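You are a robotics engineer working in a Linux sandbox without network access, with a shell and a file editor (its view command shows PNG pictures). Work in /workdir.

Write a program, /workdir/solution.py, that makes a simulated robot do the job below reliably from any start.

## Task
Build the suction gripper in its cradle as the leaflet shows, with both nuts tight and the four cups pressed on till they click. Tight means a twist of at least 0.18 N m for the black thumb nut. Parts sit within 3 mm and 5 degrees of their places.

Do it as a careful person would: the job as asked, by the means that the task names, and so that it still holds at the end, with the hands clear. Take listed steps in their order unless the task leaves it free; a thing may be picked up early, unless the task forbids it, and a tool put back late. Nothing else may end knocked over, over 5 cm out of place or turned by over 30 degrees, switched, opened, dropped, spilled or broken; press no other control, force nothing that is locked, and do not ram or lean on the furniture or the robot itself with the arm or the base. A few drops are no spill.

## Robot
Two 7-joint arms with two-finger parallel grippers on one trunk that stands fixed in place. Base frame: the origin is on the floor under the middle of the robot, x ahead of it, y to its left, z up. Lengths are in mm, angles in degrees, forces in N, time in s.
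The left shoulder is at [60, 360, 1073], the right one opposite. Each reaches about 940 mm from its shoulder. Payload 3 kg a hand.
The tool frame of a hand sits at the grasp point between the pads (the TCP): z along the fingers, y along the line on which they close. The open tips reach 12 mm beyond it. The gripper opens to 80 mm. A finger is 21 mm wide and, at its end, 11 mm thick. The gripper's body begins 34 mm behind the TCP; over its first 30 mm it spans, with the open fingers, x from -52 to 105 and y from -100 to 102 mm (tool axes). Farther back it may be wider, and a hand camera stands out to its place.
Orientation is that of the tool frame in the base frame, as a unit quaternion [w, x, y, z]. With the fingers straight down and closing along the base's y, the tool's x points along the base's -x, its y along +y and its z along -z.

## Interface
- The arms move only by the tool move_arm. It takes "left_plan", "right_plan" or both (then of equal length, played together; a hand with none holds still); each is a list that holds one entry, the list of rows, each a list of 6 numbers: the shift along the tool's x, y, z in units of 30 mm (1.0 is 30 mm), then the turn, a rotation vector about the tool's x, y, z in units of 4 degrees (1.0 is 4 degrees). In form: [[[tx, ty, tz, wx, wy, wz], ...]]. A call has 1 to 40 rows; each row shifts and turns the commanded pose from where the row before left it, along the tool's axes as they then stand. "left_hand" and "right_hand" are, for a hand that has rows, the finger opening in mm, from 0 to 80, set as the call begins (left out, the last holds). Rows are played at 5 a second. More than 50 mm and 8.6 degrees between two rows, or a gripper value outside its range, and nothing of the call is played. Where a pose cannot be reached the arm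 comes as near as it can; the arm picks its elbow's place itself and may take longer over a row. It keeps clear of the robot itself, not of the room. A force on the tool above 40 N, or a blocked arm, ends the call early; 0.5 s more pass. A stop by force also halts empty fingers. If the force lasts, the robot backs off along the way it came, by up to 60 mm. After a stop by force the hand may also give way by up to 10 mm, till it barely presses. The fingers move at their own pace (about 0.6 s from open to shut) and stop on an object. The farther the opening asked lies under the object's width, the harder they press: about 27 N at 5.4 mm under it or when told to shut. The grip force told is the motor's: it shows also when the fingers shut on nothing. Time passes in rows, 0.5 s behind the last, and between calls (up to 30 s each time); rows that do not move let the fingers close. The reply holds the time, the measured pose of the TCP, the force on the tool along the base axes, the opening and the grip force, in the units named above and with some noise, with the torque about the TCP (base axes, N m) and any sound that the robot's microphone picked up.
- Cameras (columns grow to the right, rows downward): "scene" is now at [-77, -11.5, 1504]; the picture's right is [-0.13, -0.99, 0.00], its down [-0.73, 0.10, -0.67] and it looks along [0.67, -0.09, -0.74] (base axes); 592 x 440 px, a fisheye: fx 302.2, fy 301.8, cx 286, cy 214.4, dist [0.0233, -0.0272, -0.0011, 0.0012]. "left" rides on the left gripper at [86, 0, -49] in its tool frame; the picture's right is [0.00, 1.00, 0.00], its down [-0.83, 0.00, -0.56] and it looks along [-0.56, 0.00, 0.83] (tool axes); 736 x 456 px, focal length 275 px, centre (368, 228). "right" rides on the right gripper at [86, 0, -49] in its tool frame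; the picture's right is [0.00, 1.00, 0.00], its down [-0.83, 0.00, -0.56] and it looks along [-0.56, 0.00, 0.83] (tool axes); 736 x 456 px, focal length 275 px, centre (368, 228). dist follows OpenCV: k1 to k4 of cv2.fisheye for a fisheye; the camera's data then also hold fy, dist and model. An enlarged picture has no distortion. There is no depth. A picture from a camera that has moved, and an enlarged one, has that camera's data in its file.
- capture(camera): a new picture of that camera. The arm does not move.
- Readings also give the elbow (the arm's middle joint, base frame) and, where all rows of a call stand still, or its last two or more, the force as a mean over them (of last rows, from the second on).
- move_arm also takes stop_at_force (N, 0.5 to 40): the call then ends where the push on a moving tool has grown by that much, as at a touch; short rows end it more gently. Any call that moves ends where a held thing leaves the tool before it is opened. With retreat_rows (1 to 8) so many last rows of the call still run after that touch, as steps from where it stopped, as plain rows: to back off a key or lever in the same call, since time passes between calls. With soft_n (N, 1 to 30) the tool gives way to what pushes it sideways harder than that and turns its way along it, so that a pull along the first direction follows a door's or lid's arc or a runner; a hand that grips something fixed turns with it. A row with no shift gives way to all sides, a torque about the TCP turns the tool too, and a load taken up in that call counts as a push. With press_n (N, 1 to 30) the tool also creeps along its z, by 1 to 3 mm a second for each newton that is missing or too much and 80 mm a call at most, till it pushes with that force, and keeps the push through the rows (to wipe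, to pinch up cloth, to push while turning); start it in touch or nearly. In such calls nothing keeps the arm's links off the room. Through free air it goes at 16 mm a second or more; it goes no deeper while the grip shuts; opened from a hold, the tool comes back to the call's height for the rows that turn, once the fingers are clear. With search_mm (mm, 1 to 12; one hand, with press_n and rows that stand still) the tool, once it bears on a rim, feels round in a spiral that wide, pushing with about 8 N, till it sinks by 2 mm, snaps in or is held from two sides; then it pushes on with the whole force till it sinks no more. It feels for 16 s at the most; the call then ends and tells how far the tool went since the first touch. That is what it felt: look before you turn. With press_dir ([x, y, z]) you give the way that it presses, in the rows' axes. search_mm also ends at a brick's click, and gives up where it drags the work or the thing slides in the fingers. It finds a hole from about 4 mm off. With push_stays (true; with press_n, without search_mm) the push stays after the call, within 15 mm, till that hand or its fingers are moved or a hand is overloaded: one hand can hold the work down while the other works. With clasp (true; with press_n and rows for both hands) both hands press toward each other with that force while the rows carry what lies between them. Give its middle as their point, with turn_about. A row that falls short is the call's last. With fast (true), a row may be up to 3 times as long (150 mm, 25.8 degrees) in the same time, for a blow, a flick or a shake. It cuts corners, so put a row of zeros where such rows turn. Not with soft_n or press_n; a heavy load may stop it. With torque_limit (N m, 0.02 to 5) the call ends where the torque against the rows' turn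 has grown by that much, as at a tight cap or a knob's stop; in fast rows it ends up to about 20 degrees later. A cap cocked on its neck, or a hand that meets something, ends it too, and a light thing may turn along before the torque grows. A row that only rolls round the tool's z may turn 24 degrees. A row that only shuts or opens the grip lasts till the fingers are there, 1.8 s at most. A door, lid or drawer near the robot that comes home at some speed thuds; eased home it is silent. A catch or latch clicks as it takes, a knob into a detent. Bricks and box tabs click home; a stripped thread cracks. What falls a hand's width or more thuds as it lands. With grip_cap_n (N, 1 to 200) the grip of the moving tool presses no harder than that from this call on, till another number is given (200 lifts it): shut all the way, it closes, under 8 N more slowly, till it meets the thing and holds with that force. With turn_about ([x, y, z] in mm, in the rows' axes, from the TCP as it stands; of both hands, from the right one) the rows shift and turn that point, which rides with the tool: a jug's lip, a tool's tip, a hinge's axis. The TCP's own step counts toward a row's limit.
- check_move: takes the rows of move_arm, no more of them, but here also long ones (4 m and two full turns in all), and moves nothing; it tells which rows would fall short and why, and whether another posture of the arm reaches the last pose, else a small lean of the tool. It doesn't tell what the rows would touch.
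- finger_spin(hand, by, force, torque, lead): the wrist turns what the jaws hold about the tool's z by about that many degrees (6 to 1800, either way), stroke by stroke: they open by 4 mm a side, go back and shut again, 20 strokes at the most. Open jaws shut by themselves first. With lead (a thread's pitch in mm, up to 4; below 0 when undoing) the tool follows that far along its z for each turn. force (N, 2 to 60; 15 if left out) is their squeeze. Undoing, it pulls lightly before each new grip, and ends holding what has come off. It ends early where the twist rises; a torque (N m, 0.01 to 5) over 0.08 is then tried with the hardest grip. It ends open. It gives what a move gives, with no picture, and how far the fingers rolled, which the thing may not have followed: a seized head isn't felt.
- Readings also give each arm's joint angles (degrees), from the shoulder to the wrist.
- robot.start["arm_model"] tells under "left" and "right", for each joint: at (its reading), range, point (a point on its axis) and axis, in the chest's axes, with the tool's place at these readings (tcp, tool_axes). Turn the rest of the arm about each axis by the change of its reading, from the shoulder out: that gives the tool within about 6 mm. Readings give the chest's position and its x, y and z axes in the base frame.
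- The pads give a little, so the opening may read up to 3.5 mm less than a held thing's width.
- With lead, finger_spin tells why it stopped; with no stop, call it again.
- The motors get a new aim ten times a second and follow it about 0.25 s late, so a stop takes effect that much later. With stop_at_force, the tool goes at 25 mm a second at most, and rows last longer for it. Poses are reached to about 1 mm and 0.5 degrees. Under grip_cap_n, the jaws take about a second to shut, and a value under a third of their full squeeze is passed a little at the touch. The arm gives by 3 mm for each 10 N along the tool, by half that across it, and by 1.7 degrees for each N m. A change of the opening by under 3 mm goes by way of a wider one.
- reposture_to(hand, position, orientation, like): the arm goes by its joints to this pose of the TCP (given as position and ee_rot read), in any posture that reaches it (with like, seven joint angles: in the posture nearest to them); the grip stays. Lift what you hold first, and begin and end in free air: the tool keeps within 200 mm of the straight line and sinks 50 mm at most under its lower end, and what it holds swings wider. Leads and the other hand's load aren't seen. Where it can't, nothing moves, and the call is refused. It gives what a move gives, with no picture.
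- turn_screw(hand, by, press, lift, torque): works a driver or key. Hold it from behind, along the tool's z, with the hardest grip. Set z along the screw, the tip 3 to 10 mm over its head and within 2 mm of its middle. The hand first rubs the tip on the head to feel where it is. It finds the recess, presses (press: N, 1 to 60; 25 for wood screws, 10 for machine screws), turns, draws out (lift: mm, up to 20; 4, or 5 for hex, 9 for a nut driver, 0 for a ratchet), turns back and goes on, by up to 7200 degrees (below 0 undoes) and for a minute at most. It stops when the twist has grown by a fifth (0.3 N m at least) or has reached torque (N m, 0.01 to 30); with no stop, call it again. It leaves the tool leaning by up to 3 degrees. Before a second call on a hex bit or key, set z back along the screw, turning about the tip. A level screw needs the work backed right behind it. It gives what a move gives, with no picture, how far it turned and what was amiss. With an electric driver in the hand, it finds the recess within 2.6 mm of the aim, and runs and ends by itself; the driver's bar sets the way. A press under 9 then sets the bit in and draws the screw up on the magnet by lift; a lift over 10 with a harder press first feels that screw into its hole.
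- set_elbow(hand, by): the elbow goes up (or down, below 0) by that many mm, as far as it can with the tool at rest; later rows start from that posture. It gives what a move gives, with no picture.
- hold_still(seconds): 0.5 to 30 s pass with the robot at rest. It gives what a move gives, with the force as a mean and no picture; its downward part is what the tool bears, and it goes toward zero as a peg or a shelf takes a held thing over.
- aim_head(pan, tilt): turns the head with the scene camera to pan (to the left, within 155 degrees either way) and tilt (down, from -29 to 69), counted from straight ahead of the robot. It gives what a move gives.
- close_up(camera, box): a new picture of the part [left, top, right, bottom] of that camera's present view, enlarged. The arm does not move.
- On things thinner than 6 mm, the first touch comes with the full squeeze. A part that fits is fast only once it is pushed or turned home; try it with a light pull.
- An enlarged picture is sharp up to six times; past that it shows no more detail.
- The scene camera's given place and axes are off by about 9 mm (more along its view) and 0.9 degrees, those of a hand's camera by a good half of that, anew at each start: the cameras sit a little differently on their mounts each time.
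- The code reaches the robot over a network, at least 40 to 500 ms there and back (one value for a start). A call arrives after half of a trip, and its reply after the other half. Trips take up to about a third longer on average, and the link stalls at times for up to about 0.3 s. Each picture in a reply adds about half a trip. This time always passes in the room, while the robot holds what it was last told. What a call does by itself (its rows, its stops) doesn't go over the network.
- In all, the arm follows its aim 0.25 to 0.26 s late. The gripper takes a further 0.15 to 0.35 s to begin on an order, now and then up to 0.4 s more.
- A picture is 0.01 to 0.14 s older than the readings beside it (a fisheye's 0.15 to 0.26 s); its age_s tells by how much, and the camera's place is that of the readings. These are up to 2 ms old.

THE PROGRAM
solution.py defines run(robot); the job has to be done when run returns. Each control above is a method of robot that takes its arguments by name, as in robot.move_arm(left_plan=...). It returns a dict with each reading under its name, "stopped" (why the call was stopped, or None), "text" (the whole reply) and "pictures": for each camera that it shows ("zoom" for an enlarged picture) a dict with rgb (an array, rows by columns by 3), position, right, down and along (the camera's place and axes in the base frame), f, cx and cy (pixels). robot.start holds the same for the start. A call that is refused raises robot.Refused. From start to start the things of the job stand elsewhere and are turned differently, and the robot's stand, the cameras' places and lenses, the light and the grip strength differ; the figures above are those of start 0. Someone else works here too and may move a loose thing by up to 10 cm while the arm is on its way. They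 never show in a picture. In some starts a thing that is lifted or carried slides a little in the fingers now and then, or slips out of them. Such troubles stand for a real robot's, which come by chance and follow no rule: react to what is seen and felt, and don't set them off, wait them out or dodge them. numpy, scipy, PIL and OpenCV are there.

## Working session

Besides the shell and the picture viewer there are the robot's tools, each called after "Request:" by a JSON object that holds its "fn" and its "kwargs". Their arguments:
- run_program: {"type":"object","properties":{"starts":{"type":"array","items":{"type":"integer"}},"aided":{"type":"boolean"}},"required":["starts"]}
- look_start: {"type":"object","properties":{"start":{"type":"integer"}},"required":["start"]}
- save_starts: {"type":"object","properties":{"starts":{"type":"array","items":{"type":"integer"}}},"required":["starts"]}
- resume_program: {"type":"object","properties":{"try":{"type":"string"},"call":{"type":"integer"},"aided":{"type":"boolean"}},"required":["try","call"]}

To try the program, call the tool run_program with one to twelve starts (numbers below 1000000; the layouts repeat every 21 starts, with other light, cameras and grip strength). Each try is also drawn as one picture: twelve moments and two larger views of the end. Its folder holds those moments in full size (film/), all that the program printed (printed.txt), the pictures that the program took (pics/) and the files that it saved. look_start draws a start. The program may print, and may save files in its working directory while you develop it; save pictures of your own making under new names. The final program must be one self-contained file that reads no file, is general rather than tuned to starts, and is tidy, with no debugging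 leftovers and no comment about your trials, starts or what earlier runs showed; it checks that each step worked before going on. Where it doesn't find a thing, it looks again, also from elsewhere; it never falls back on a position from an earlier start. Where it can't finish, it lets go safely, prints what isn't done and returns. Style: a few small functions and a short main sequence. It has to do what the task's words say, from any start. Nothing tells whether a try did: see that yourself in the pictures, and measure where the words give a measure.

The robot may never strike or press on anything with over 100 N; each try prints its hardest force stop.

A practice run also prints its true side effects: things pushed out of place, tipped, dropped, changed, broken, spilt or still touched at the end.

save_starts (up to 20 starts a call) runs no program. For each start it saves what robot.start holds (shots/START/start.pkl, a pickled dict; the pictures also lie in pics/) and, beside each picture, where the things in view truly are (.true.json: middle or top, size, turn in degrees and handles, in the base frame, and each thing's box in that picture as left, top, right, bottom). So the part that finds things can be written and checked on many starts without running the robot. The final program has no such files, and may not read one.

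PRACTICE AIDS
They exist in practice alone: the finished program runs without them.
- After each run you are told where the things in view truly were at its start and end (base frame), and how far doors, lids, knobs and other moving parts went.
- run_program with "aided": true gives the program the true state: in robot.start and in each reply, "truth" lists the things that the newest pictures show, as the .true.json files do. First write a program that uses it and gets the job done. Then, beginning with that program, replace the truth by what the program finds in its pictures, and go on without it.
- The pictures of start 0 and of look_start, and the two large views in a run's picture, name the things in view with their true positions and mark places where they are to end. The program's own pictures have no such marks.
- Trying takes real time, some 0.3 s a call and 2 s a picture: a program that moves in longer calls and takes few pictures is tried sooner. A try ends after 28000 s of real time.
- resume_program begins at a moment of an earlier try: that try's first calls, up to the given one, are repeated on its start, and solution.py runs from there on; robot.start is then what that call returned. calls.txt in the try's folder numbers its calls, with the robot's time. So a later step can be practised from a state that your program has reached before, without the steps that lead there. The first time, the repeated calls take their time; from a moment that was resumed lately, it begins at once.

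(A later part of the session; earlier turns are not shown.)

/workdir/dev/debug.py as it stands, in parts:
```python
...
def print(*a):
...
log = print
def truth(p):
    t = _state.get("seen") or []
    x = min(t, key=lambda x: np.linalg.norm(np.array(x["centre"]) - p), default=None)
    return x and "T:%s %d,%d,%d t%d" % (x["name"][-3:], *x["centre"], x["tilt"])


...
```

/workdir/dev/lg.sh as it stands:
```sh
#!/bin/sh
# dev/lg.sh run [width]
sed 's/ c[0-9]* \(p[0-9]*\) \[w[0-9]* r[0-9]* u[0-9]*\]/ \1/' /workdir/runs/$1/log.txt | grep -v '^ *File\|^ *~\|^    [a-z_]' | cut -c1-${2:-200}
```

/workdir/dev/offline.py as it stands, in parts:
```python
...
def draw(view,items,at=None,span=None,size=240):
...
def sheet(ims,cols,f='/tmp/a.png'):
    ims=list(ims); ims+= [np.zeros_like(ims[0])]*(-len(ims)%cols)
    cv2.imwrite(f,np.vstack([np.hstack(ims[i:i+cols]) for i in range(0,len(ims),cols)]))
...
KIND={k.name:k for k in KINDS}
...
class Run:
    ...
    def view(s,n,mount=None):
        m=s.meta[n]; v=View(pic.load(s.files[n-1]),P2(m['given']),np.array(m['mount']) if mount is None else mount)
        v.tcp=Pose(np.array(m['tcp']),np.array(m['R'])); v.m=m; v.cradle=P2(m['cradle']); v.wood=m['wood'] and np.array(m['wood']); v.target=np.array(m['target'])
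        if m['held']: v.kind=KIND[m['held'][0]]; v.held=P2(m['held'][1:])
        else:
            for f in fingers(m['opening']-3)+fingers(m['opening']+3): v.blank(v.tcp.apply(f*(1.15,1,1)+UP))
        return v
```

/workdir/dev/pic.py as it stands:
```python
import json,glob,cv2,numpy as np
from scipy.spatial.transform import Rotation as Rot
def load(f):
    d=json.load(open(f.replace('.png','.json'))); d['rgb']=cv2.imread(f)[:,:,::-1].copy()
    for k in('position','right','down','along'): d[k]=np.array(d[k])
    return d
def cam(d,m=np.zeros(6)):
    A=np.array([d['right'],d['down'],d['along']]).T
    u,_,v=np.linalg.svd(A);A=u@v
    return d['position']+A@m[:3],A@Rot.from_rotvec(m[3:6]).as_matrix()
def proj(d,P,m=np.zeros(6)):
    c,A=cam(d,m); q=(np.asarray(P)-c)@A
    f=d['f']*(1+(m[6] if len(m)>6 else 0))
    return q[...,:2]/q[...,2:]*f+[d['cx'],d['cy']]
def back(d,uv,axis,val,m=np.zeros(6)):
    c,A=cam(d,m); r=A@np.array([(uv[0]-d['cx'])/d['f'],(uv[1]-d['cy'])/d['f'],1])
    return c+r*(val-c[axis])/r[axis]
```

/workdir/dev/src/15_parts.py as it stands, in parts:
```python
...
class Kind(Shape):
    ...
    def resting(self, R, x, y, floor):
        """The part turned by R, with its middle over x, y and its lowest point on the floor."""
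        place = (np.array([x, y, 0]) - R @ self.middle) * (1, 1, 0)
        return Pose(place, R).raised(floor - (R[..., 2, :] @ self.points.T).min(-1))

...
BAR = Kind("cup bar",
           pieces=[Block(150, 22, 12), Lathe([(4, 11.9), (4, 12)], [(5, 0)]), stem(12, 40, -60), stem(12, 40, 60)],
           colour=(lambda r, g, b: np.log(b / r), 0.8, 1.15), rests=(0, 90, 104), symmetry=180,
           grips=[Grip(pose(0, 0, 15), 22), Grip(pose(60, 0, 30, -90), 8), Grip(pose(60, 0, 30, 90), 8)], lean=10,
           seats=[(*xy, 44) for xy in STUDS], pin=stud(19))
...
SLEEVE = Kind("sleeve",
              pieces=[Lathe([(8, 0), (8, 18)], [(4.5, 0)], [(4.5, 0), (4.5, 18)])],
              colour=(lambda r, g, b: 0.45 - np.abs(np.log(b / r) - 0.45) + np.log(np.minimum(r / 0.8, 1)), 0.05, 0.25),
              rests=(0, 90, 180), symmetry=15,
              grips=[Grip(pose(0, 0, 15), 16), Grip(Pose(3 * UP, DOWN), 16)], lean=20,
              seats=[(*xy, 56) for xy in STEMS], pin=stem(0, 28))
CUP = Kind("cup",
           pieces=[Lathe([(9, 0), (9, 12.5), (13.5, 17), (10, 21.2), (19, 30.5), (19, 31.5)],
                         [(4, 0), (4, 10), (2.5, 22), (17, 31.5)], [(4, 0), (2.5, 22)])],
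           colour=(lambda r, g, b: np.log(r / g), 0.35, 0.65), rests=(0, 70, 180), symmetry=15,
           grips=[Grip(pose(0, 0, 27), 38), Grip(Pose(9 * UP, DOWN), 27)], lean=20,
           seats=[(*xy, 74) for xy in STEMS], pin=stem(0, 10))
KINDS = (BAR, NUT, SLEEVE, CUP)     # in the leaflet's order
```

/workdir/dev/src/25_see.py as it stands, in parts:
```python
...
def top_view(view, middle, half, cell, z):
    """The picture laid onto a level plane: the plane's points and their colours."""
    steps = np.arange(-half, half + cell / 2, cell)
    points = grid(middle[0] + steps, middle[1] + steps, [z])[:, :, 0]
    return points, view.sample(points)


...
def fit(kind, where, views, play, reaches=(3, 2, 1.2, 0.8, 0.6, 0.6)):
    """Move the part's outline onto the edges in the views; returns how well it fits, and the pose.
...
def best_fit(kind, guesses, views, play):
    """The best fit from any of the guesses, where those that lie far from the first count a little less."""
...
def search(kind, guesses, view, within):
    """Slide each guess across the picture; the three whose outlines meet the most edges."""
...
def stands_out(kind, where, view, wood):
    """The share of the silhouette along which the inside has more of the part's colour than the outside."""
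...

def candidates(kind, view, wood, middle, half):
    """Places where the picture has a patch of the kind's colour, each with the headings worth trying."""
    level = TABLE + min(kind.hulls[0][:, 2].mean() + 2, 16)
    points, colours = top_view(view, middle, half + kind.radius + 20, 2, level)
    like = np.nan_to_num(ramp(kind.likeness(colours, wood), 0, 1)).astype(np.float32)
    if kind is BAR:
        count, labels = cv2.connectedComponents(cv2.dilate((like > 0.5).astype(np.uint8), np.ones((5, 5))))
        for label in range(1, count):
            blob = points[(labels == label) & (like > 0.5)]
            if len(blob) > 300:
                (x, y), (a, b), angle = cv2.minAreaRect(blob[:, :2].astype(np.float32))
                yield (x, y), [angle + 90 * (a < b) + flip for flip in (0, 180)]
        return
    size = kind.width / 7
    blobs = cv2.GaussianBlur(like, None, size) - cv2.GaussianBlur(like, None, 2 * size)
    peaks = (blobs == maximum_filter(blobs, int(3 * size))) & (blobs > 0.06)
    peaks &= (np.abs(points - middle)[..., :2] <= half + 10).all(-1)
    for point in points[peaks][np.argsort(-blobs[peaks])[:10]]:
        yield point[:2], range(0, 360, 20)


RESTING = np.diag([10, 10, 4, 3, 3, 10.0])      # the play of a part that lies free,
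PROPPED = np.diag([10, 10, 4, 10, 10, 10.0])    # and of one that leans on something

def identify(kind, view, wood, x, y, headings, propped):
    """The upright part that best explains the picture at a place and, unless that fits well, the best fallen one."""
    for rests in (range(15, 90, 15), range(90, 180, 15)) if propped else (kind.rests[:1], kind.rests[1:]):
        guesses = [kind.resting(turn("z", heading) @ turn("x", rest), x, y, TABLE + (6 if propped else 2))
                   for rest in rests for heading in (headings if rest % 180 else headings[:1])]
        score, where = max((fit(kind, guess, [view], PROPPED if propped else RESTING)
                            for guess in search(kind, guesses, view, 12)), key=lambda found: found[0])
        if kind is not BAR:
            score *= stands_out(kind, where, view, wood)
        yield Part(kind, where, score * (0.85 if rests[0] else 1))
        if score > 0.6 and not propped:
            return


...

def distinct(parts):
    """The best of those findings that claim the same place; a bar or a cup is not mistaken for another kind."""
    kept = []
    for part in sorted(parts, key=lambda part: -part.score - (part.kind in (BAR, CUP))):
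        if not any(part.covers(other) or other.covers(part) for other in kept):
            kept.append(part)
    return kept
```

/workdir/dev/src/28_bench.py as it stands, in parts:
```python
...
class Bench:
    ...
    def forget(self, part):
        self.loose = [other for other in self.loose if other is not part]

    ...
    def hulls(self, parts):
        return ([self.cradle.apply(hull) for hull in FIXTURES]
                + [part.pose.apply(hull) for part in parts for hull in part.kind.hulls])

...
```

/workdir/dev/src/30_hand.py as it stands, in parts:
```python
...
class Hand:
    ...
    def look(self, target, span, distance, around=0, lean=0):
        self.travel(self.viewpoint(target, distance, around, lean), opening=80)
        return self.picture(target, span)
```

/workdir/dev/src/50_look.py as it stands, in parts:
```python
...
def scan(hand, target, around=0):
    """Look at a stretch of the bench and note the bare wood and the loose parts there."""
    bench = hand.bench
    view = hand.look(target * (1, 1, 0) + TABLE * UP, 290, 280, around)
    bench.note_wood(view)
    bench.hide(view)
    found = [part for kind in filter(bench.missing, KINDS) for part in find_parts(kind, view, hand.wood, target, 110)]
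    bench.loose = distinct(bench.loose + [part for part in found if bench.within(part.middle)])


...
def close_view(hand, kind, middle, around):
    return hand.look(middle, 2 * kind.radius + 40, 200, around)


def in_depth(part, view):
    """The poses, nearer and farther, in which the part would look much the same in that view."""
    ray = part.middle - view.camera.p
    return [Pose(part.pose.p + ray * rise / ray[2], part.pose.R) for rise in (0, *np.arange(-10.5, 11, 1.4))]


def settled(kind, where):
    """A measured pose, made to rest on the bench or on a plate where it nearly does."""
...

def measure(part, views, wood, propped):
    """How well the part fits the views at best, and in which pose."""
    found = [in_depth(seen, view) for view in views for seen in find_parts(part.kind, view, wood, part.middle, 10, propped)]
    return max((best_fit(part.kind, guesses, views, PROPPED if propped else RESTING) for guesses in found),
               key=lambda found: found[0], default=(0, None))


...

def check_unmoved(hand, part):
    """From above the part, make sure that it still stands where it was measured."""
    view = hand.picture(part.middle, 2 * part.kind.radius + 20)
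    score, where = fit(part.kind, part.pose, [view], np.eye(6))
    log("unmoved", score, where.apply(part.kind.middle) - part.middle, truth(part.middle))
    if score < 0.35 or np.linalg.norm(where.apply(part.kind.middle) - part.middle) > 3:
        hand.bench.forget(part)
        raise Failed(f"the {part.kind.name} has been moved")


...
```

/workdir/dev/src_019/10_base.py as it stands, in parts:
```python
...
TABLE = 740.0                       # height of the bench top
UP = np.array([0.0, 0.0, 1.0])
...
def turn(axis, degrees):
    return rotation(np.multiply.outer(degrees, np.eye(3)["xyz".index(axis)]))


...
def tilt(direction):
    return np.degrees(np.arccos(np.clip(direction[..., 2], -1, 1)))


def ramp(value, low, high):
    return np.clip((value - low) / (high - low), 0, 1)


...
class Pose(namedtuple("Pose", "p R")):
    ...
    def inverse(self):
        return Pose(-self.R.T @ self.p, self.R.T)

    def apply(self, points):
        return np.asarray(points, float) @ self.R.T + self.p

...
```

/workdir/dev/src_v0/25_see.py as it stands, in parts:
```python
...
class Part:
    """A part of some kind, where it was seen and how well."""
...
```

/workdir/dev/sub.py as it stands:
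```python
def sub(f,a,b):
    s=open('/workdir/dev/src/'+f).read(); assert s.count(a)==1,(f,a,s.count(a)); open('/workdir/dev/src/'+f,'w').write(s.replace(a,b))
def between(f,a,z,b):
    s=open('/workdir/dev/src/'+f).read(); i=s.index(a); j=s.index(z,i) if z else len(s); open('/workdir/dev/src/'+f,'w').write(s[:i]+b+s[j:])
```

```bash
cd /workdir; f(){ dev/lg.sh $1 170 | sed -n "$2" | grep -v "shut\|grasp\|unmoved\|felt\|seat \|press\|left the fingers" | cut -c1-${3:-150}; }; echo == 19; f 021_start19 '/CHAOS drop thumb nut 17/,/sleeve/p'; echo == 5; f 021_start5 '/CHAOS drop sleeve/,$p' | head -50; echo == 3;  f 021_start3 '/CHAOS drop cup bar 43/,$p' | head -24
```

```text
== 19
 780 p93 CHAOS drop thumb nut 17 25 [-20.12 105.79  71.65]
 807 p97 on_pin thumb nut 0.34 [-1.71 77.36 55.92] 0.08 -0.06 T:bar 713,160,804 t0
 816 p99 locate thumb nut 0.72 2 [706.35 237.98 742.44] 1.02 T:nut 706,238,748 t180
 816 p99 PLAN thumb nut left (0,78,56) from 706,237 t0 e5 lean0 roll-34 slack134 open45
 845 p103 load 0.68 [ 0.08 -0.09  5.33  0.01  0.19  0.  ] [713.33 160.92 820.47] T:nut 713,161,826 t179
 854 p103   pulled [0.1 0.5 3.5] 0.80
 863 p103   pulled [0. 0. 4.] -0.60
 872 p103   pulled [-0.2  0.   4.3] 1.20
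 881 p103   pulled [0.2 0.  3.6] 0.80
 886 p104 load 0.70 [ 0.   -0.11 -0.07 -0.03 -0.16  0.  ] [712.96 160.45 826.44] T:nut 713,160,832 t179
 903 p104   pulled [ 0.  -0.5  3. ] 0.20
 913 p104   pulled [-0.1  0.   2.9] -0.10
 914 p104 Trying again: the thumb nut did not go onto its pin.
 924 p104 set down [684. 256. 740.] [ 0.67 -0.32 -2.66] 0.03 None
 939 p106 on_pin thumb nut 0.34 [ 1.09 77.2  55.88] 0.06 -0.06 T:bar 713,160,804 t0
 949 p108 locate thumb nut 0.72 2 [685.72 256.57 742.97] 0.87 T:nut 686,256,748 t180
 949 p108 PLAN thumb nut left (0,78,56) from 685,256 t0 e4 lean0 roll-5 slack158 open45
 976 p111 CHAOS drop thumb nut 5 23 [-26.17 166.13  32.75]
1002 p115 on_pin thumb nut 0.34 [ 1.31 77.39 55.81] 0.08 -0.06 T:bar 713,160,804 t0
1012 p117 locate thumb nut 0.74 2 [689.6  247.96 742.73] 0.67 T:nut 690,248,748 t180
1012 p117 PLAN thumb nut left (0,78,56) from 689,247 t0 e5 lean0 roll-19 slack152 open45
1040 p120 CHAOS drop thumb nut 16 23 [ -7.49 105.87  76.65]
1042 p120    ! heard: thud
1066 p124 on_pin thumb nut 0.34 [-1.19 77.5  55.9 ] 0.17 -0.06 T:bar 713,160,804 t0
1076 p126 locate thumb nut 0.83 2 [704.56 217.47 748.64] 0.93 T:nut 705,217,748 t0
1076 p126 PLAN thumb nut left [660. 256.] from 704,217 t0 e33 lean9 roll-32 slack138 open45
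1096 p127 set down [660. 256. 740.] [ 0.47 -0.57 -0.1 ] 0.00 stopped
1110 p129 locate thumb nut 0.81 2 [660.6  255.46 748.61] 1.04 T:nut 661,255,748 t0
1110 p129 PLAN thumb nut left (0,78,56) from 660,255 t0 e5 lean0 roll-5 slack182 open45
1140 p133 load 0.80 [-0.16 -0.03 -0.72  0.17 -0.68 -0.  ] [712.58 161.75 826.11] T:nut 713,162,826 t0
1152 p133   pulled [-0.6 -0.7  1. ] 4.50
1218 p133 spin 1040.00 None [714.1 159.9 816.2]
1281 p133 spin 890.00 None [714.1 160.5 814.8]
1317 p133 spin 209.00 the twist at the wrist rose to the torque asked for [714.1 160.7 813.8]
1332 p135 on_pin thumb nut 0.81 [ 0.38 77.81 55.77] 0.10 -0.06 T:nut 714,161,804 t0
1337 p135 PLAN thumb nut right (0,-78,56) from 583,-221 t0 e10 lean0 roll0 slack248 open45
1370 p139 load 0.77 [ 0.11 -0.01 -1.08 -0.06 -0.31 -0.  ] [714.11   4.31 825.98] T:nut 714,5,825 t2
1377 p139   pulled [-0.5  0.1  0.5] 4.50
1443 p139 spin 1020.00 None [713.3   3.7 816.4]
1507 p139 spin 900.00 None [713.    3.9 814.6]
1543 p139 spin 209.00 the twist at the wrist rose to the torque asked for [713.2   4.3 814.4]
1557 p141 on_pin thumb nut 0.82 [ -0.65 -79.02  55.83] 0.20 0.36 T:bar 713,4,804 t0
1563 p141 PLAN sleeve left (-60,78,56) from 593,286 t0 e6 lean0 roll-7 slack251 open34
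== 5
1406 p124 CHAOS drop sleeve 25 30 [-69.94  64.7   96.03]
1433 p128 on_pin sleeve 0.30 [-61.27  76.43  57.25] 0.05 0.23 T:bar 748,54,804 t0
1450 p131 locate sleeve 0 3 None None T:eve 618,91,747 t90
1473 p134 locate sleeve 0 3 None None T:eve 618,91,747 t90
1491 p136 locate sleeve 0.79 2 [618.35  91.43 746.79] 89.03 T:eve 618,91,747 t90
1507 p136 PLAN sleeve right [636. 136.] from 618,91 t89 e132 lean45 roll67 slack104 open34
1528 p137 set down [636. 136. 740.] [0.92 0.6  1.44] 170.00 stopped
1549 p139 locate sleeve 0.85 2 [635.35 136.49 748.24] 0.56 None
1558 p139 PLAN sleeve right (-60,78,56) from 635,136 t0 e4 lean0 roll4 slack34 open34
1586 p143 load 0.93 [-0.15 -0.06 -0.21 -0.01 -0.44  0.  ] [688.11  53.8  847.81] T:eve 688,53,848 t180
1611 p145 on_pin sleeve 0.83 [-60.68  76.49  55.88] 0.27 0.06 T:eve 688,53,805 t180
1618 p145 PLAN sleeve left (-60,-78,56) from 709,280 t0 e18 lean0 roll6 slack138 open34
1658 p149 load 0.41 [-0.08 -0.04 -3.06  0.06 -0.01  0.  ] [ 687.99 -102.53  847.46] T:eve 686,-95,831 t24
1665 p149   pushed [ 2.45  4.17 30.29] [-0.50 2.70 1.90]
1670 p149   pushed [ 0.65  4.57 28.19] [-1.50 5.40 0.40]
1674 p149   pushed [ 1.95  3.67 30.69] [-2.00 3.20 0.60]
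1679 p149   pushed [ 0.65  3.67 29.69] [-0.80 2.20 1.20]
1686 p149   pushed [ 2.05  3.57 12.29] [-0.10 2.20 1.50]
1702 p151 on_pin sleeve 0.34 [-61.01 -80.15  57.31] 0.03 0.23 T:eve 703,-86,755 t90
1702 p151 PLAN sleeve left (-60,-78,56) from 763,128 t0 e25 lean0 roll-26 slack52 open34
1733 p155 load 0.83 [-0.37 -0.16 -0.03  0.01 -0.95 -0.  ] [ 690.07 -100.81  846.92] T:eve 690,-101,847 t0
1758 p157 on_pin sleeve 0.80 [-60.3  -78.45  55.8 ] 0.43 0.23 T:eve 689,-102,805 t0
1758 p157 PLAN sleeve left (60,78,56) from 847,343 t0 e34 lean9 roll1 slack29 open34
1792 p161 load 0.79 [-0.21 -0.13 -0.12 -0.01  0.29  0.  ] [809.05  53.4  845.25] T:eve 809,53,845 t1
1817 p163 on_pin sleeve 0.83 [59.05 76.78 55.87] 0.39 0.23 T:eve 808,54,805 t0
1817 p163 RESURVEY [(cup,[705 -363],1.00,0) (cup,[754 -227],1.00,0) (cup,[756 -512],1.00,0) (cup,[608 -224],1.00,0)]
1903 p181 RESURVEY [(cup,[705 -363],1.00,0) (cup,[754 -227],1.00,0) (cup,[756 -512],1.00,0) (cup,[608 -224],1.00,0)]
2031 p202 locate sleeve 0 3 None None T:cup 705,-363,756 t0
2054 p205 locate sleeve 0 3 None None T:cup 608,-224,756 t0
2071 p208 locate sleeve 0 3 None None T:cup 705,-363,756 t0
2071 p208 Not finished: no sleeve was found within reach.
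== 3
 558 p64 CHAOS drop cup bar 43 52 [  8.15 121.    69.26]
 583 p68 on_pin cup bar 0.19 [ 1.43 78.5  44.34] 0.28 -0.40 T:eam 714,12,775 t0
 601 p71 locate cup bar 0.57 3 [719.73 187.12 759.29] 0.36 T:bar 719,187,760 t0
 601 p71 PLAN cup bar left [660. 208.] from 719,187 t0 e18 lean0 roll-27 slack169 open26
 630 p72 set down [660. 208. 740.] [ 0.66 -0.13 -0.1 ] 0.00 stopped
 646 p74 locate cup bar 0.73 2 [661.16 207.13 759.73] 0.67 T:bar 660,207,760 t0
 646 p74 PLAN cup bar left (0,78,44) from 661,207 t0 e10 lean0 roll44 slack171 open40
 680 p77 CHAOS drop cup bar 23 28 [-4.79 92.94 75.46]
 704 p81 on_pin cup bar 0.19 [ 0.21 79.42 43.86] 0.42 -0.44 T:bar 705,128,752 t86
 716 p83 locate cup bar 0.76 2 [704.65 127.5  751.41] 86.48 T:bar 705,128,752 t86
 729 p83 PLAN cup bar right (0,-78,44) from 674,-163 t0 e22 lean0 roll-58 slack146 open40
 760 p87 load 0.69 [-0.32  0.18 -0.09 -0.35 -0.22 -0.08] [713.93 -67.57 836.29] T:bar 713,-68,836 t1
 786 p89 on_pin cup bar 0.74 [  0.29 -77.57  43.63] 0.02 -0.29 T:bar 714,-66,804 t0
 786 p89 RESURVEY [(cup,[729 -280],1.00,0) (cup,[549 -228],1.00,0) (cup,[560 -18],1.00,0) (cup,[781 -393],1.00,0) (bar,[705 127],1.00,86) (nut,[620 -2
 889 p109 locate cup bar 0.65 2 [699.3  128.1  752.07] 85.85 T:bar 705,128,752 t86
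 889 p109 RESURVEY [(cup,[729 -280],1.00,0) (cup,[549 -228],1.00,0) (cup,[560 -18],1.00,0) (cup,[781 -393],1.00,0) (bar,[699 128],1.00,86) (nut,[620 -
1015 p130 locate sleeve 0 3 None None T:cup 781,-393,756 t0
1041 p133 locate cup bar 0.65 2 [699.27 128.29 755.52] 85.42 T:bar 705,128,752 t86
1065 p136 locate sleeve 0 3 None None T:eve 587,262,749 t0
1085 p139 locate sleeve 0 3 None None T:cup 549,-228,756 t0
1085 p139 Not finished: no cup bar was found within reach.
```

```bash
cd /workdir; grep -h "pulled" runs/021_*/log.txt | sed 's/.*pulled//' | tr '\n' ';'; echo; grep -h "Trying again" runs/021_*/log.txt | sed 's/.*Trying again: //' | sort | uniq -c; for s in 2 5 19 3 10 13 15 16; do grep -c "bump" runs/021_start$s/log.txt; done | tr '\n' ' '; grep -h "locate" runs/021_*/log.txt | sed 's/ c[0-9]* p[0-9]* \[[^]]*\]//' | grep -v " 2 \[" | cut -c1-120
```

```text
 [-0.2  0.1  0.4] 4.70; [-0.2  0.   0.4] 4.90; [-0.8 -0.4  0.9] 3.70; [0.1 0.2 0.8] 4.50; [-0.6  0.   1.5] 5.40; [-0.5  0.2  0.5] 4.90; [-0.2 -0.3  1.1] 4.50; [0.1 0.1 0.1] 1.20; [0.  0.5 1.2] 5.00; [0.1 0.5 3.5] 0.80; [0. 0. 4.] -0.60; [-0.2  0.   4.3] 1.20; [0.2 0.  3.6] 0.80; [ 0.  -0.5  3. ] 0.20; [-0.1  0.   2.9] -0.10; [-0.6 -0.7  1. ] 4.50; [-0.5  0.1  0.5] 4.50; [0.  0.4 1.8] 5.30; [-1.3 -0.2  0.2] 4.10; [-0.9 -0.3  1.4] 4.40; [0.  0.2 0.4] 4.00;
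      1 the cup bar has been moved.
     13 the cup bar has left the fingers.
      1 the cup has been moved.
     13 the cup has left the fingers.
      1 the hand met something beside the cup.
     13 the sleeve has left the fingers.
      2 the thumb nut did not go onto its pin.
      8 the thumb nut has left the fingers.
0 0 0 0 1 0 0 0  307 locate cup bar 0.63 3 [661.44 200.45 759.48] 2.72 T:bar 661,200,760 t0
1487 locate sleeve 0 3 None None T:cup 842,-229,756 t0
 601 locate cup bar 0.57 3 [719.73 187.12 759.29] 0.36 T:bar 719,187,760 t0
1015 locate sleeve 0 3 None None T:cup 781,-393,756 t0
1065 locate sleeve 0 3 None None T:eve 587,262,749 t0
1085 locate sleeve 0 3 None None T:cup 549,-228,756 t0
1051 locate cup 0.78 3 [ 753.09 -276.05  757.24] 84.72 T:cup 753,-276,758 t85
1450 locate sleeve 0 3 None None T:eve 618,91,747 t90
1473 locate sleeve 0 3 None None T:eve 618,91,747 t90
2031 locate sleeve 0 3 None None T:cup 705,-363,756 t0
2054 locate sleeve 0 3 None None T:cup 608,-224,756 t0
2071 locate sleeve 0 3 None None T:cup 705,-363,756 t0
```

```bash
cd /workdir; grep -h " load " runs/01[89]_*/log.txt runs/021_*/log.txt | sed 's/.* load //' | awk '{print $1}' | sort -n | head -20 | tr '\n' ' '; echo; grep -h " load " runs/01[89]_*/log.txt runs/021_*/log.txt | sed 's/.* load //' | tr -d '[]' | awk '($4>2.5||$4<-2.5||$6>4||$6<-4||$1<0.62)' | cut -c1-120; cat > /tmp/v.py <<'E'
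exec(open('/workdir/dev/offline.py').read())
ims=[]
for r,n in (('021_start5',149),('021_start5',143),('021_start19',98),('021_start19',99),('021_start19',103),('021_start3',82),('021_start3',83),('021_start5',151)):
    v=Run(r).view(n); im=np.nan_to_num(v.image).astype(np.uint8)[:,:,::-1]; ims.append(cv2.resize(im,(400,248)))
sheet(ims,4)
E
python3 /tmp/v.py
```

```text
else 0.41 0.57 0.59 0.59 0.60 0.62 0.62 0.63 0.63 0.63 0.64 0.65 0.65 0.65 0.66 0.66 0.66 0.66 0.66 
0.65  0.48 -0.39  6.38 -0.01  0.05 -0.14  714.41 -137.19  831.02 T:bar 714,-137,832 t0
0.80  0.02 -0.01  2.86 -0.07 -0.53  0.    751.1  -102.15  825.03 T:nut 751,-102,824 t0
0.57  0.24 -0.17  1.21  0.19  0.2   0.08  713.01 -207.5   834.15 T:bar 713,-208,836 t0
else 35, **options)
0.82  0.04 -0.11  5.05 -0.08 -0.26  0.   749.17 -99.79 823.35 T:nut 749,-100,823 t0
0.59  1.03 -0.05  1.44  0.15  0.9   0.1  748.99 -30.6  836.15 T:bar 750,-31,838 t0
0.63  0.21 -0.08  2.95  0.2   0.56  0.14 716.33 -66.32 832.65 T:bar 717,-66,833 t0
0.60  0.48 -0.22  0.28 -0.24 -0.17 -0.49 712.51  90.42 836.34 T:bar 713,91,836 t0
0.59  0.58 -0.23  0.37 -0.27 -0.07 -0.55 713.37 -66.11 836.03 T:bar 713,-66,836 t0
0.68  0.08 -0.09  5.33  0.01  0.19  0.   713.33 160.92 820.47 T:nut 713,161,826 t179
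0.41 -0.08 -0.04 -3.06  0.06 -0.01  0.    687.99 -102.53  847.46 T:eve 686,-95,831 t24
```

View /tmp/a.png

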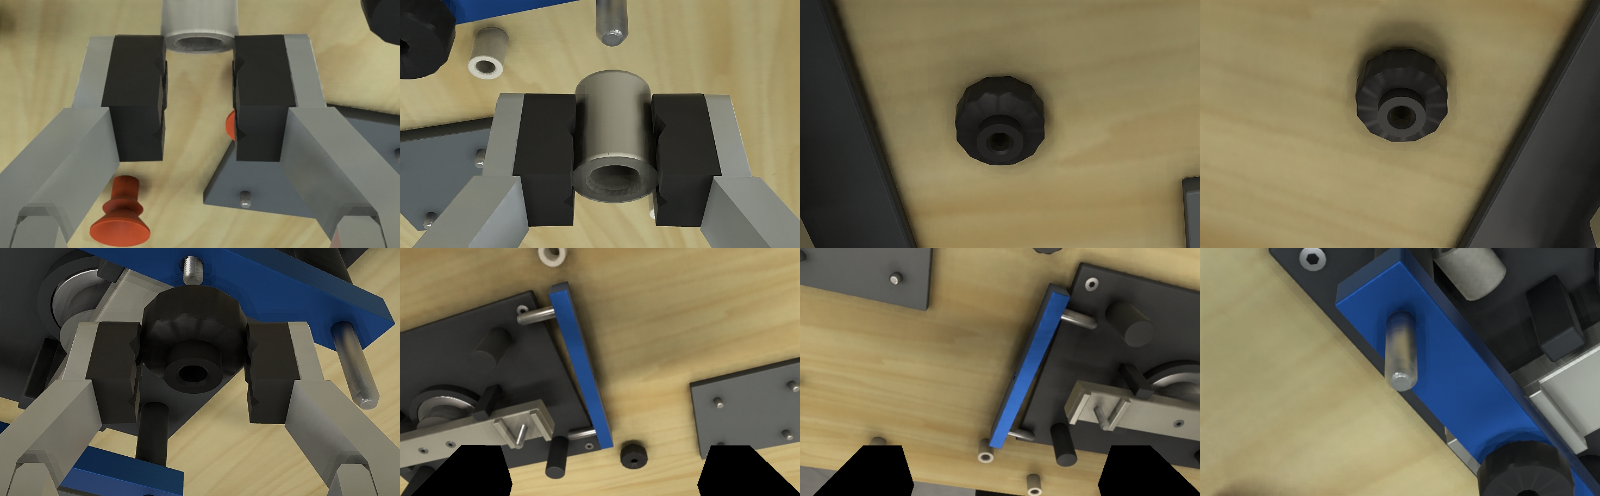

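```bash
cd /workdir; cat > /tmp/ed.py <<'E'
exec(open('/workdir/dev/sub.py').read())
between('25_see.py','def candidates(','    points, colours = top_view(view, middle, half + kind.radius','''def candidates(kind, view, wood, middle, half):
    """Places on the level of a point where the picture has a patch of the kind's colour, with the headings worth trying."""
    level = middle[2] + min(kind.hulls[0][:, 2].mean() + 2, 16)
''')
between('25_see.py','def identify(','def distinct','''def identify(kind, view, wood, place, headings, rests, play):
    """The part, tilted as one of the rests, that best explains the picture at a place."""
    guesses = [kind.resting(turn("z", heading) @ turn("x", rest), *place)
               for rest in rests for heading in (headings if rest % 180 else headings[:1])]
    score, where = max((fit(kind, guess, [view], play) for guess in search(kind, guesses, view, 12)), key=lambda found: found[0])
    if kind is not BAR:
        score *= stands_out(kind, where, view, wood)
    return Part(kind, where, score * (0.85 if rests[0] else 1))


def find_parts(kind, view, wood, middle, half, tilts, play=RESTING, enough=1.0):
    """The parts of that kind that the view shows around a point and on its level, trying groups of tilts in turn."""
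    for place, headings in candidates(kind, view, wood, middle, half):
        for rests in tilts:
            part = identify(kind, view, wood, (*place, middle[2] + 2), headings, rests, play)
            if part.score > 0.25:
                yield part
            if part.score > enough:
                break


''')
sub('50_look.py','''    view = hand.look(target * (1, 1, 0) + TABLE * UP, 290, 280, around)
''','''    target = np.r_[target[:2], TABLE]
    view = hand.look(target, 290, 280, around)
''')
sub('50_look.py','''    found = [part for kind in filter(bench.missing, KINDS) for part in find_parts(kind, view, hand.wood, target, 110)]
''','''    found = [part for kind in filter(bench.missing, KINDS)
             for part in find_parts(kind, view, hand.wood, target, 110, (kind.rests[:1], kind.rests[1:]), enough=0.6)]
''')
between('50_look.py','def measure(','def check_unmoved','''def measure(part, views, wood, tilts, play):
    """How well the part fits the views at best, and in which pose; one that dips into the bench counts less."""
    kind, foot = part.kind, np.r_[part.middle[:2], max(part.points[:, 2].min(), TABLE)]
    fits = [best_fit(kind, in_depth(seen, view), views, play)
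            for view in views for seen in find_parts(kind, view, wood, foot, 10, tilts, play)]
    return max(((score - 0.2 * ramp(TABLE - where.apply(kind.points)[:, 2].min(), 2.5, 5), where) for score, where in fits),
               key=lambda found: found[0], default=(0, None))


def locate(hand, part):
    """Measure a loose part from two or three sides; returns whether it is there, and else strikes it from the list."""
    bench, kind = hand.bench, part.kind
    bench.forget(part)
    views = [close_view(hand, kind, part.middle, around) for around in (0, 150)]
    rests = [[rest] for rest in kind.rests]
    score, where = measure(part, views, hand.wood, rests, RESTING)
    if score < 0.65:
        views.append(close_view(hand, kind, part.middle, 75))
        free = measure(part, views, hand.wood, rests, RESTING)
        propped = measure(part, views, hand.wood, (range(15, 90, 15), range(90, 180, 15)), PROPPED)
        score, where = propped if propped[0] > free[0] + 0.05 else free
    log("locate", kind.name, score, len(views), where and where.apply(kind.middle), where and tilt(where.R[:, 2]), truth(part.middle))
    if score > 0.45:
        bench.loose = distinct(bench.loose + [Part(kind, settled(kind, where), Part.MEASURED)])
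    return score > 0.45


''')
E
python3 /tmp/ed.py
cat > dev/loctest.py <<'E'
# replay every locate of some runs offline: dev/loctest.py kindword RUN...
exec(open('/workdir/dev/offline.py').read())
import re
for r in sys.argv[2:]:
    R_=Run(r)
    for l in open(R_.d+'/log.txt'):
        m=re.search(r' p(\d+) .*locate (cup bar|thumb nut|sleeve|cup) ([\d.]+) (\d)',l)
        if not m or sys.argv[1] not in (m[2].split()[-1],'all'): continue
        n,k,c=int(m[1]),KIND[m[2]],int(m[4]); views=[R_.view(i) for i in range(n-c+1,n+1)]; v=views[0]
        part=Part(k,k.resting(np.eye(3),*v.target[:2],TABLE)); t0=time.time()
        res=[measure(part,views,v.wood,[[x]],RESTING) for x in k.rests]
        print(r[4:],n,m[3],'|',' '.join('%.2f@%.0f'%(s,w.apply(k.points)[:,2].min()-TABLE) if w else '-' for s,w in res),'|',l[l.find('T:'):].strip(),'%.1fs'%(time.time()-t0),flush=True)
E
export OMP_NUM_THREADS=1; python3 dev/loctest.py nut 021_start{19,2,5,3} > /tmp/p1.txt & python3 dev/loctest.py nut 021_start{10,13,15,16} > /tmp/p2.txt; wait; cat /tmp/p1.txt /tmp/p2.txt
```

```text
start19 32 0.82 | 0.82@-0 0.47@-3 0.42@-1 0.50@5 | T:nut 584,-222,748 t0 3.7s
start19 42 0.82 | 0.82@-0 0.48@-1 0.45@-1 0.54@6 | T:nut 651,248,748 t0 3.0s
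start19 99 0.72 | 0.52@-6 0.49@3 0.46@-0 0.66@-0 | T:nut 706,238,748 t180 3.3s
start19 108 0.72 | 0.52@-6 0.50@1 0.46@1 0.68@0 | T:nut 686,256,748 t180 3.1s
start19 117 0.74 | 0.54@-6 0.51@1 0.47@-2 0.69@-0 | T:nut 690,248,748 t180 3.2s
start19 126 0.83 | 0.83@0 0.53@-1 0.49@-0 0.54@6 | T:nut 705,217,748 t0 3.3s
start19 129 0.81 | 0.81@-0 0.54@-1 0.47@-1 0.54@6 | T:nut 661,255,748 t0 3.0s
start2 30 0.77 | 0.77@-0 0.51@-2 0.44@-1 0.53@6 | T:nut 718,-465,748 t0 3.3s
start2 44 0.83 | 0.83@0 0.50@-2 0.43@-2 0.55@6 | T:nut 620,87,748 t0 3.5s
start2 104 0.80 | 0.80@0 0.46@5 0.43@-2 0.54@6 | T:nut 680,183,748 t0 3.5s
start5 30 0.84 | 0.84@-1 0.52@-3 0.46@-1 0.56@6 | T:nut 691,-437,748 t0 3.8s
start5 52 0.83 | 0.83@-1 0.47@-2 0.41@-1 0.48@6 | T:nut 639,345,748 t0 3.6s
start5 106 0.81 | 0.81@-0 0.54@-2 0.47@-1 0.56@5 | T:nut 734,-181,748 t0 3.7s
start3 32 0.82 | 0.82@-0 0.49@-2 0.44@-2 0.49@7 | T:nut 620,-256,748 t0 3.7s
start3 44 0.83 | 0.83@-1 0.47@-1 0.40@-1 0.51@5 | T:nut 813,156,748 t0 3.8s
start10 40 0.85 | 0.85@-1 0.50@-2 0.42@-2 0.55@5 | T:nut 557,-38,748 t0 3.9s
start10 52 0.84 | 0.84@0 0.51@-1 0.41@-1 0.51@6 | T:nut 760,394,748 t0 4.7s
start10 110 0.84 | 0.84@0 0.48@0 0.41@-1 0.53@6 | T:nut 759,387,748 t0 3.4s
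start13 40 0.83 | 0.83@-0 0.51@-3 0.44@-2 0.53@6 | T:nut 579,-103,748 t0 3.4s
start13 48 0.88 | 0.88@-0 0.53@-2 0.47@-1 0.57@6 | T:nut 675,220,748 t0 3.5s
start13 117 0.83 | 0.83@-0 0.50@-2 0.45@-1 0.51@5 | T:nut 587,-103,748 t0 3.1s
start15 30 0.79 | 0.79@-0 0.49@-2 0.43@-2 0.52@6 | T:nut 775,-417,748 t0 3.3s
start15 42 0.80 | 0.80@-1 0.48@-2 0.39@-1 0.49@6 | T:nut 814,149,748 t0 3.8s
start16 36 0.85 | 0.85@-0 0.54@-3 0.44@-1 0.54@6 | T:nut 574,-75,748 t0 3.0s
start16 44 0.81 | 0.81@-0 0.52@-1 0.43@-2 0.51@6 | T:nut 718,289,748 t0 3.7s
start16 91 0.78 | 0.78@-0 0.52@-2 0.43@-2 0.56@6 | T:nut 611,89,748 t0 3.7s
start16 100 0.78 | 0.78@-0 0.47@-2 0.50@-2 0.57@6 | T:nut 629,83,748 t0 3.8s
```

```bash
cd /workdir; cat > /tmp/v.py <<'E'
exec(open('/workdir/dev/offline.py').read())
ims=[]
for r,ns,T,kind in (('021_start2',range(144,165),(718,-82,793),SLEEVE),('021_start15',range(168,200),(680,-71,813),CUP),('021_start5',range(164,200),(703,-86,755),SLEEVE)):
    R_=Run(r); c=0; T=np.array(T,float)
    for n in ns:
        if n not in R_.meta: break
        v=R_.view(n)
        if np.linalg.norm((v.target-T)[:2])>100 or abs(v.target[2]-740)>1: continue
        out=[]
        for floor in (748,788):
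            t0=time.time()
            f=list(find_parts(kind,v,v.wood,np.r_[v.cradle.p[:2],floor],115,(kind.rests[:1],kind.rests[1:]),enough=0.6))
            out+=f
            print(r,n,floor,[(v.cradle.inverse().apply(p.middle).round().astype(int).tolist(),round(p.score,2),round(p.tilt)) for p in f],'true',v.cradle.inverse().apply(T).round(),'%.1f'%(time.time()-t0))
        ims.append(draw(v,[(kind,p.pose,'') for p in out],T,170,380)); c+=1
        if c==4: break
    ims+=[np.zeros_like(ims[0])]*(4-c)
sheet(ims,4)
E
python3 /tmp/v.py
```

```text
021_start2 144 748 [([-38, -73, 19], np.float64(0.3), 0), ([-29, -72, 17], np.float64(0.27), 90), ([-38, 127, 19], np.float64(0.29), 1), ([13, -54, 18], np.float64(0.25), 89), ([13, -54, 18], np.float64(0.26), 89)] true [  4. -23.  53.] 2.1
021_start2 144 788 [([-57, 85, 59], np.float64(0.39), 1), ([-58, -78, 59], np.float64(0.58), 1), ([-9, -58, 58], np.float64(0.28), 89), ([68, 82, 60], np.float64(0.4), 1), ([68, 82, 60], np.float64(0.35), 0)] true [  4. -23.  53.] 2.2
021_start2 145 748 [([34, 106, 18], np.float64(0.31), 90)] true [  4. -23.  53.] 2.1
021_start2 145 788 [([11, -41, 58], np.float64(0.25), 90)] true [  4. -23.  53.] 2.2
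021_start15 168 748 [] true [-34. -84.  73.] 1.0
021_start15 168 788 [] true [-34. -84.  73.] 0.9
021_start15 169 748 [] true [-34. -84.  73.] 0.9
021_start15 169 788 [] true [-34. -84.  73.] 0.9
021_start15 187 748 [] true [-34. -84.  73.] 0.7
021_start15 187 788 [] true [-34. -84.  73.] 0.6
021_start15 192 748 [] true [-34. -84.  73.] 1.2
021_start15 192 788 [] true [-34. -84.  73.] 1.2
021_start5 173 748 [([-33, -30, 20], np.float64(0.25), 0), ([-37, -38, 18], np.float64(0.3), 90)] true [-46. -63.  15.] 2.1
021_start5 173 788 [([-57, -72, 59], np.float64(0.42), 0), ([-57, -72, 59], np.float64(0.37), 0), ([-55, -69, 60], np.float64(0.36), 1), ([-55, -69, 60], np.float64(0.31), 1)] true [-46. -63.  15.] 1.9
021_start5 178 748 [] true [-46. -63.  15.] 2.1
021_start5 178 788 [([-61, -74, 60], np.float64(0.41), 0), ([-61, -74, 60], np.float64(0.36), 0)] true [-46. -63.  15.] 2.1
021_start5 191 748 [([-92, -71, 19], np.float64(0.26), 0), ([-90, -71, 18], np.float64(0.26), 90)] true [-46. -63.  15.] 1.9
021_start5 191 788 [([-63, -77, 60], np.float64(0.37), 1)] true [-46. -63.  15.] 1.6
021_start5 196 748 [([40, 123, 19], np.float64(0.32), 90)] true [-46. -63.  15.] 1.7
021_start5 196 788 [([56, 84, 60], np.float64(0.47), 0), ([59, 80, 59], np.float64(0.36), 89), ([-67, -77, 59], np.float64(0.4), 1), ([-67, -77, 59], np.float64(0.35), 1), ([56, 84, 60], np.float64(0.47), 0), ([56, 84, 60], np.float64(0.41), 0)] true [-46. -63.  15.] 2.1
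```

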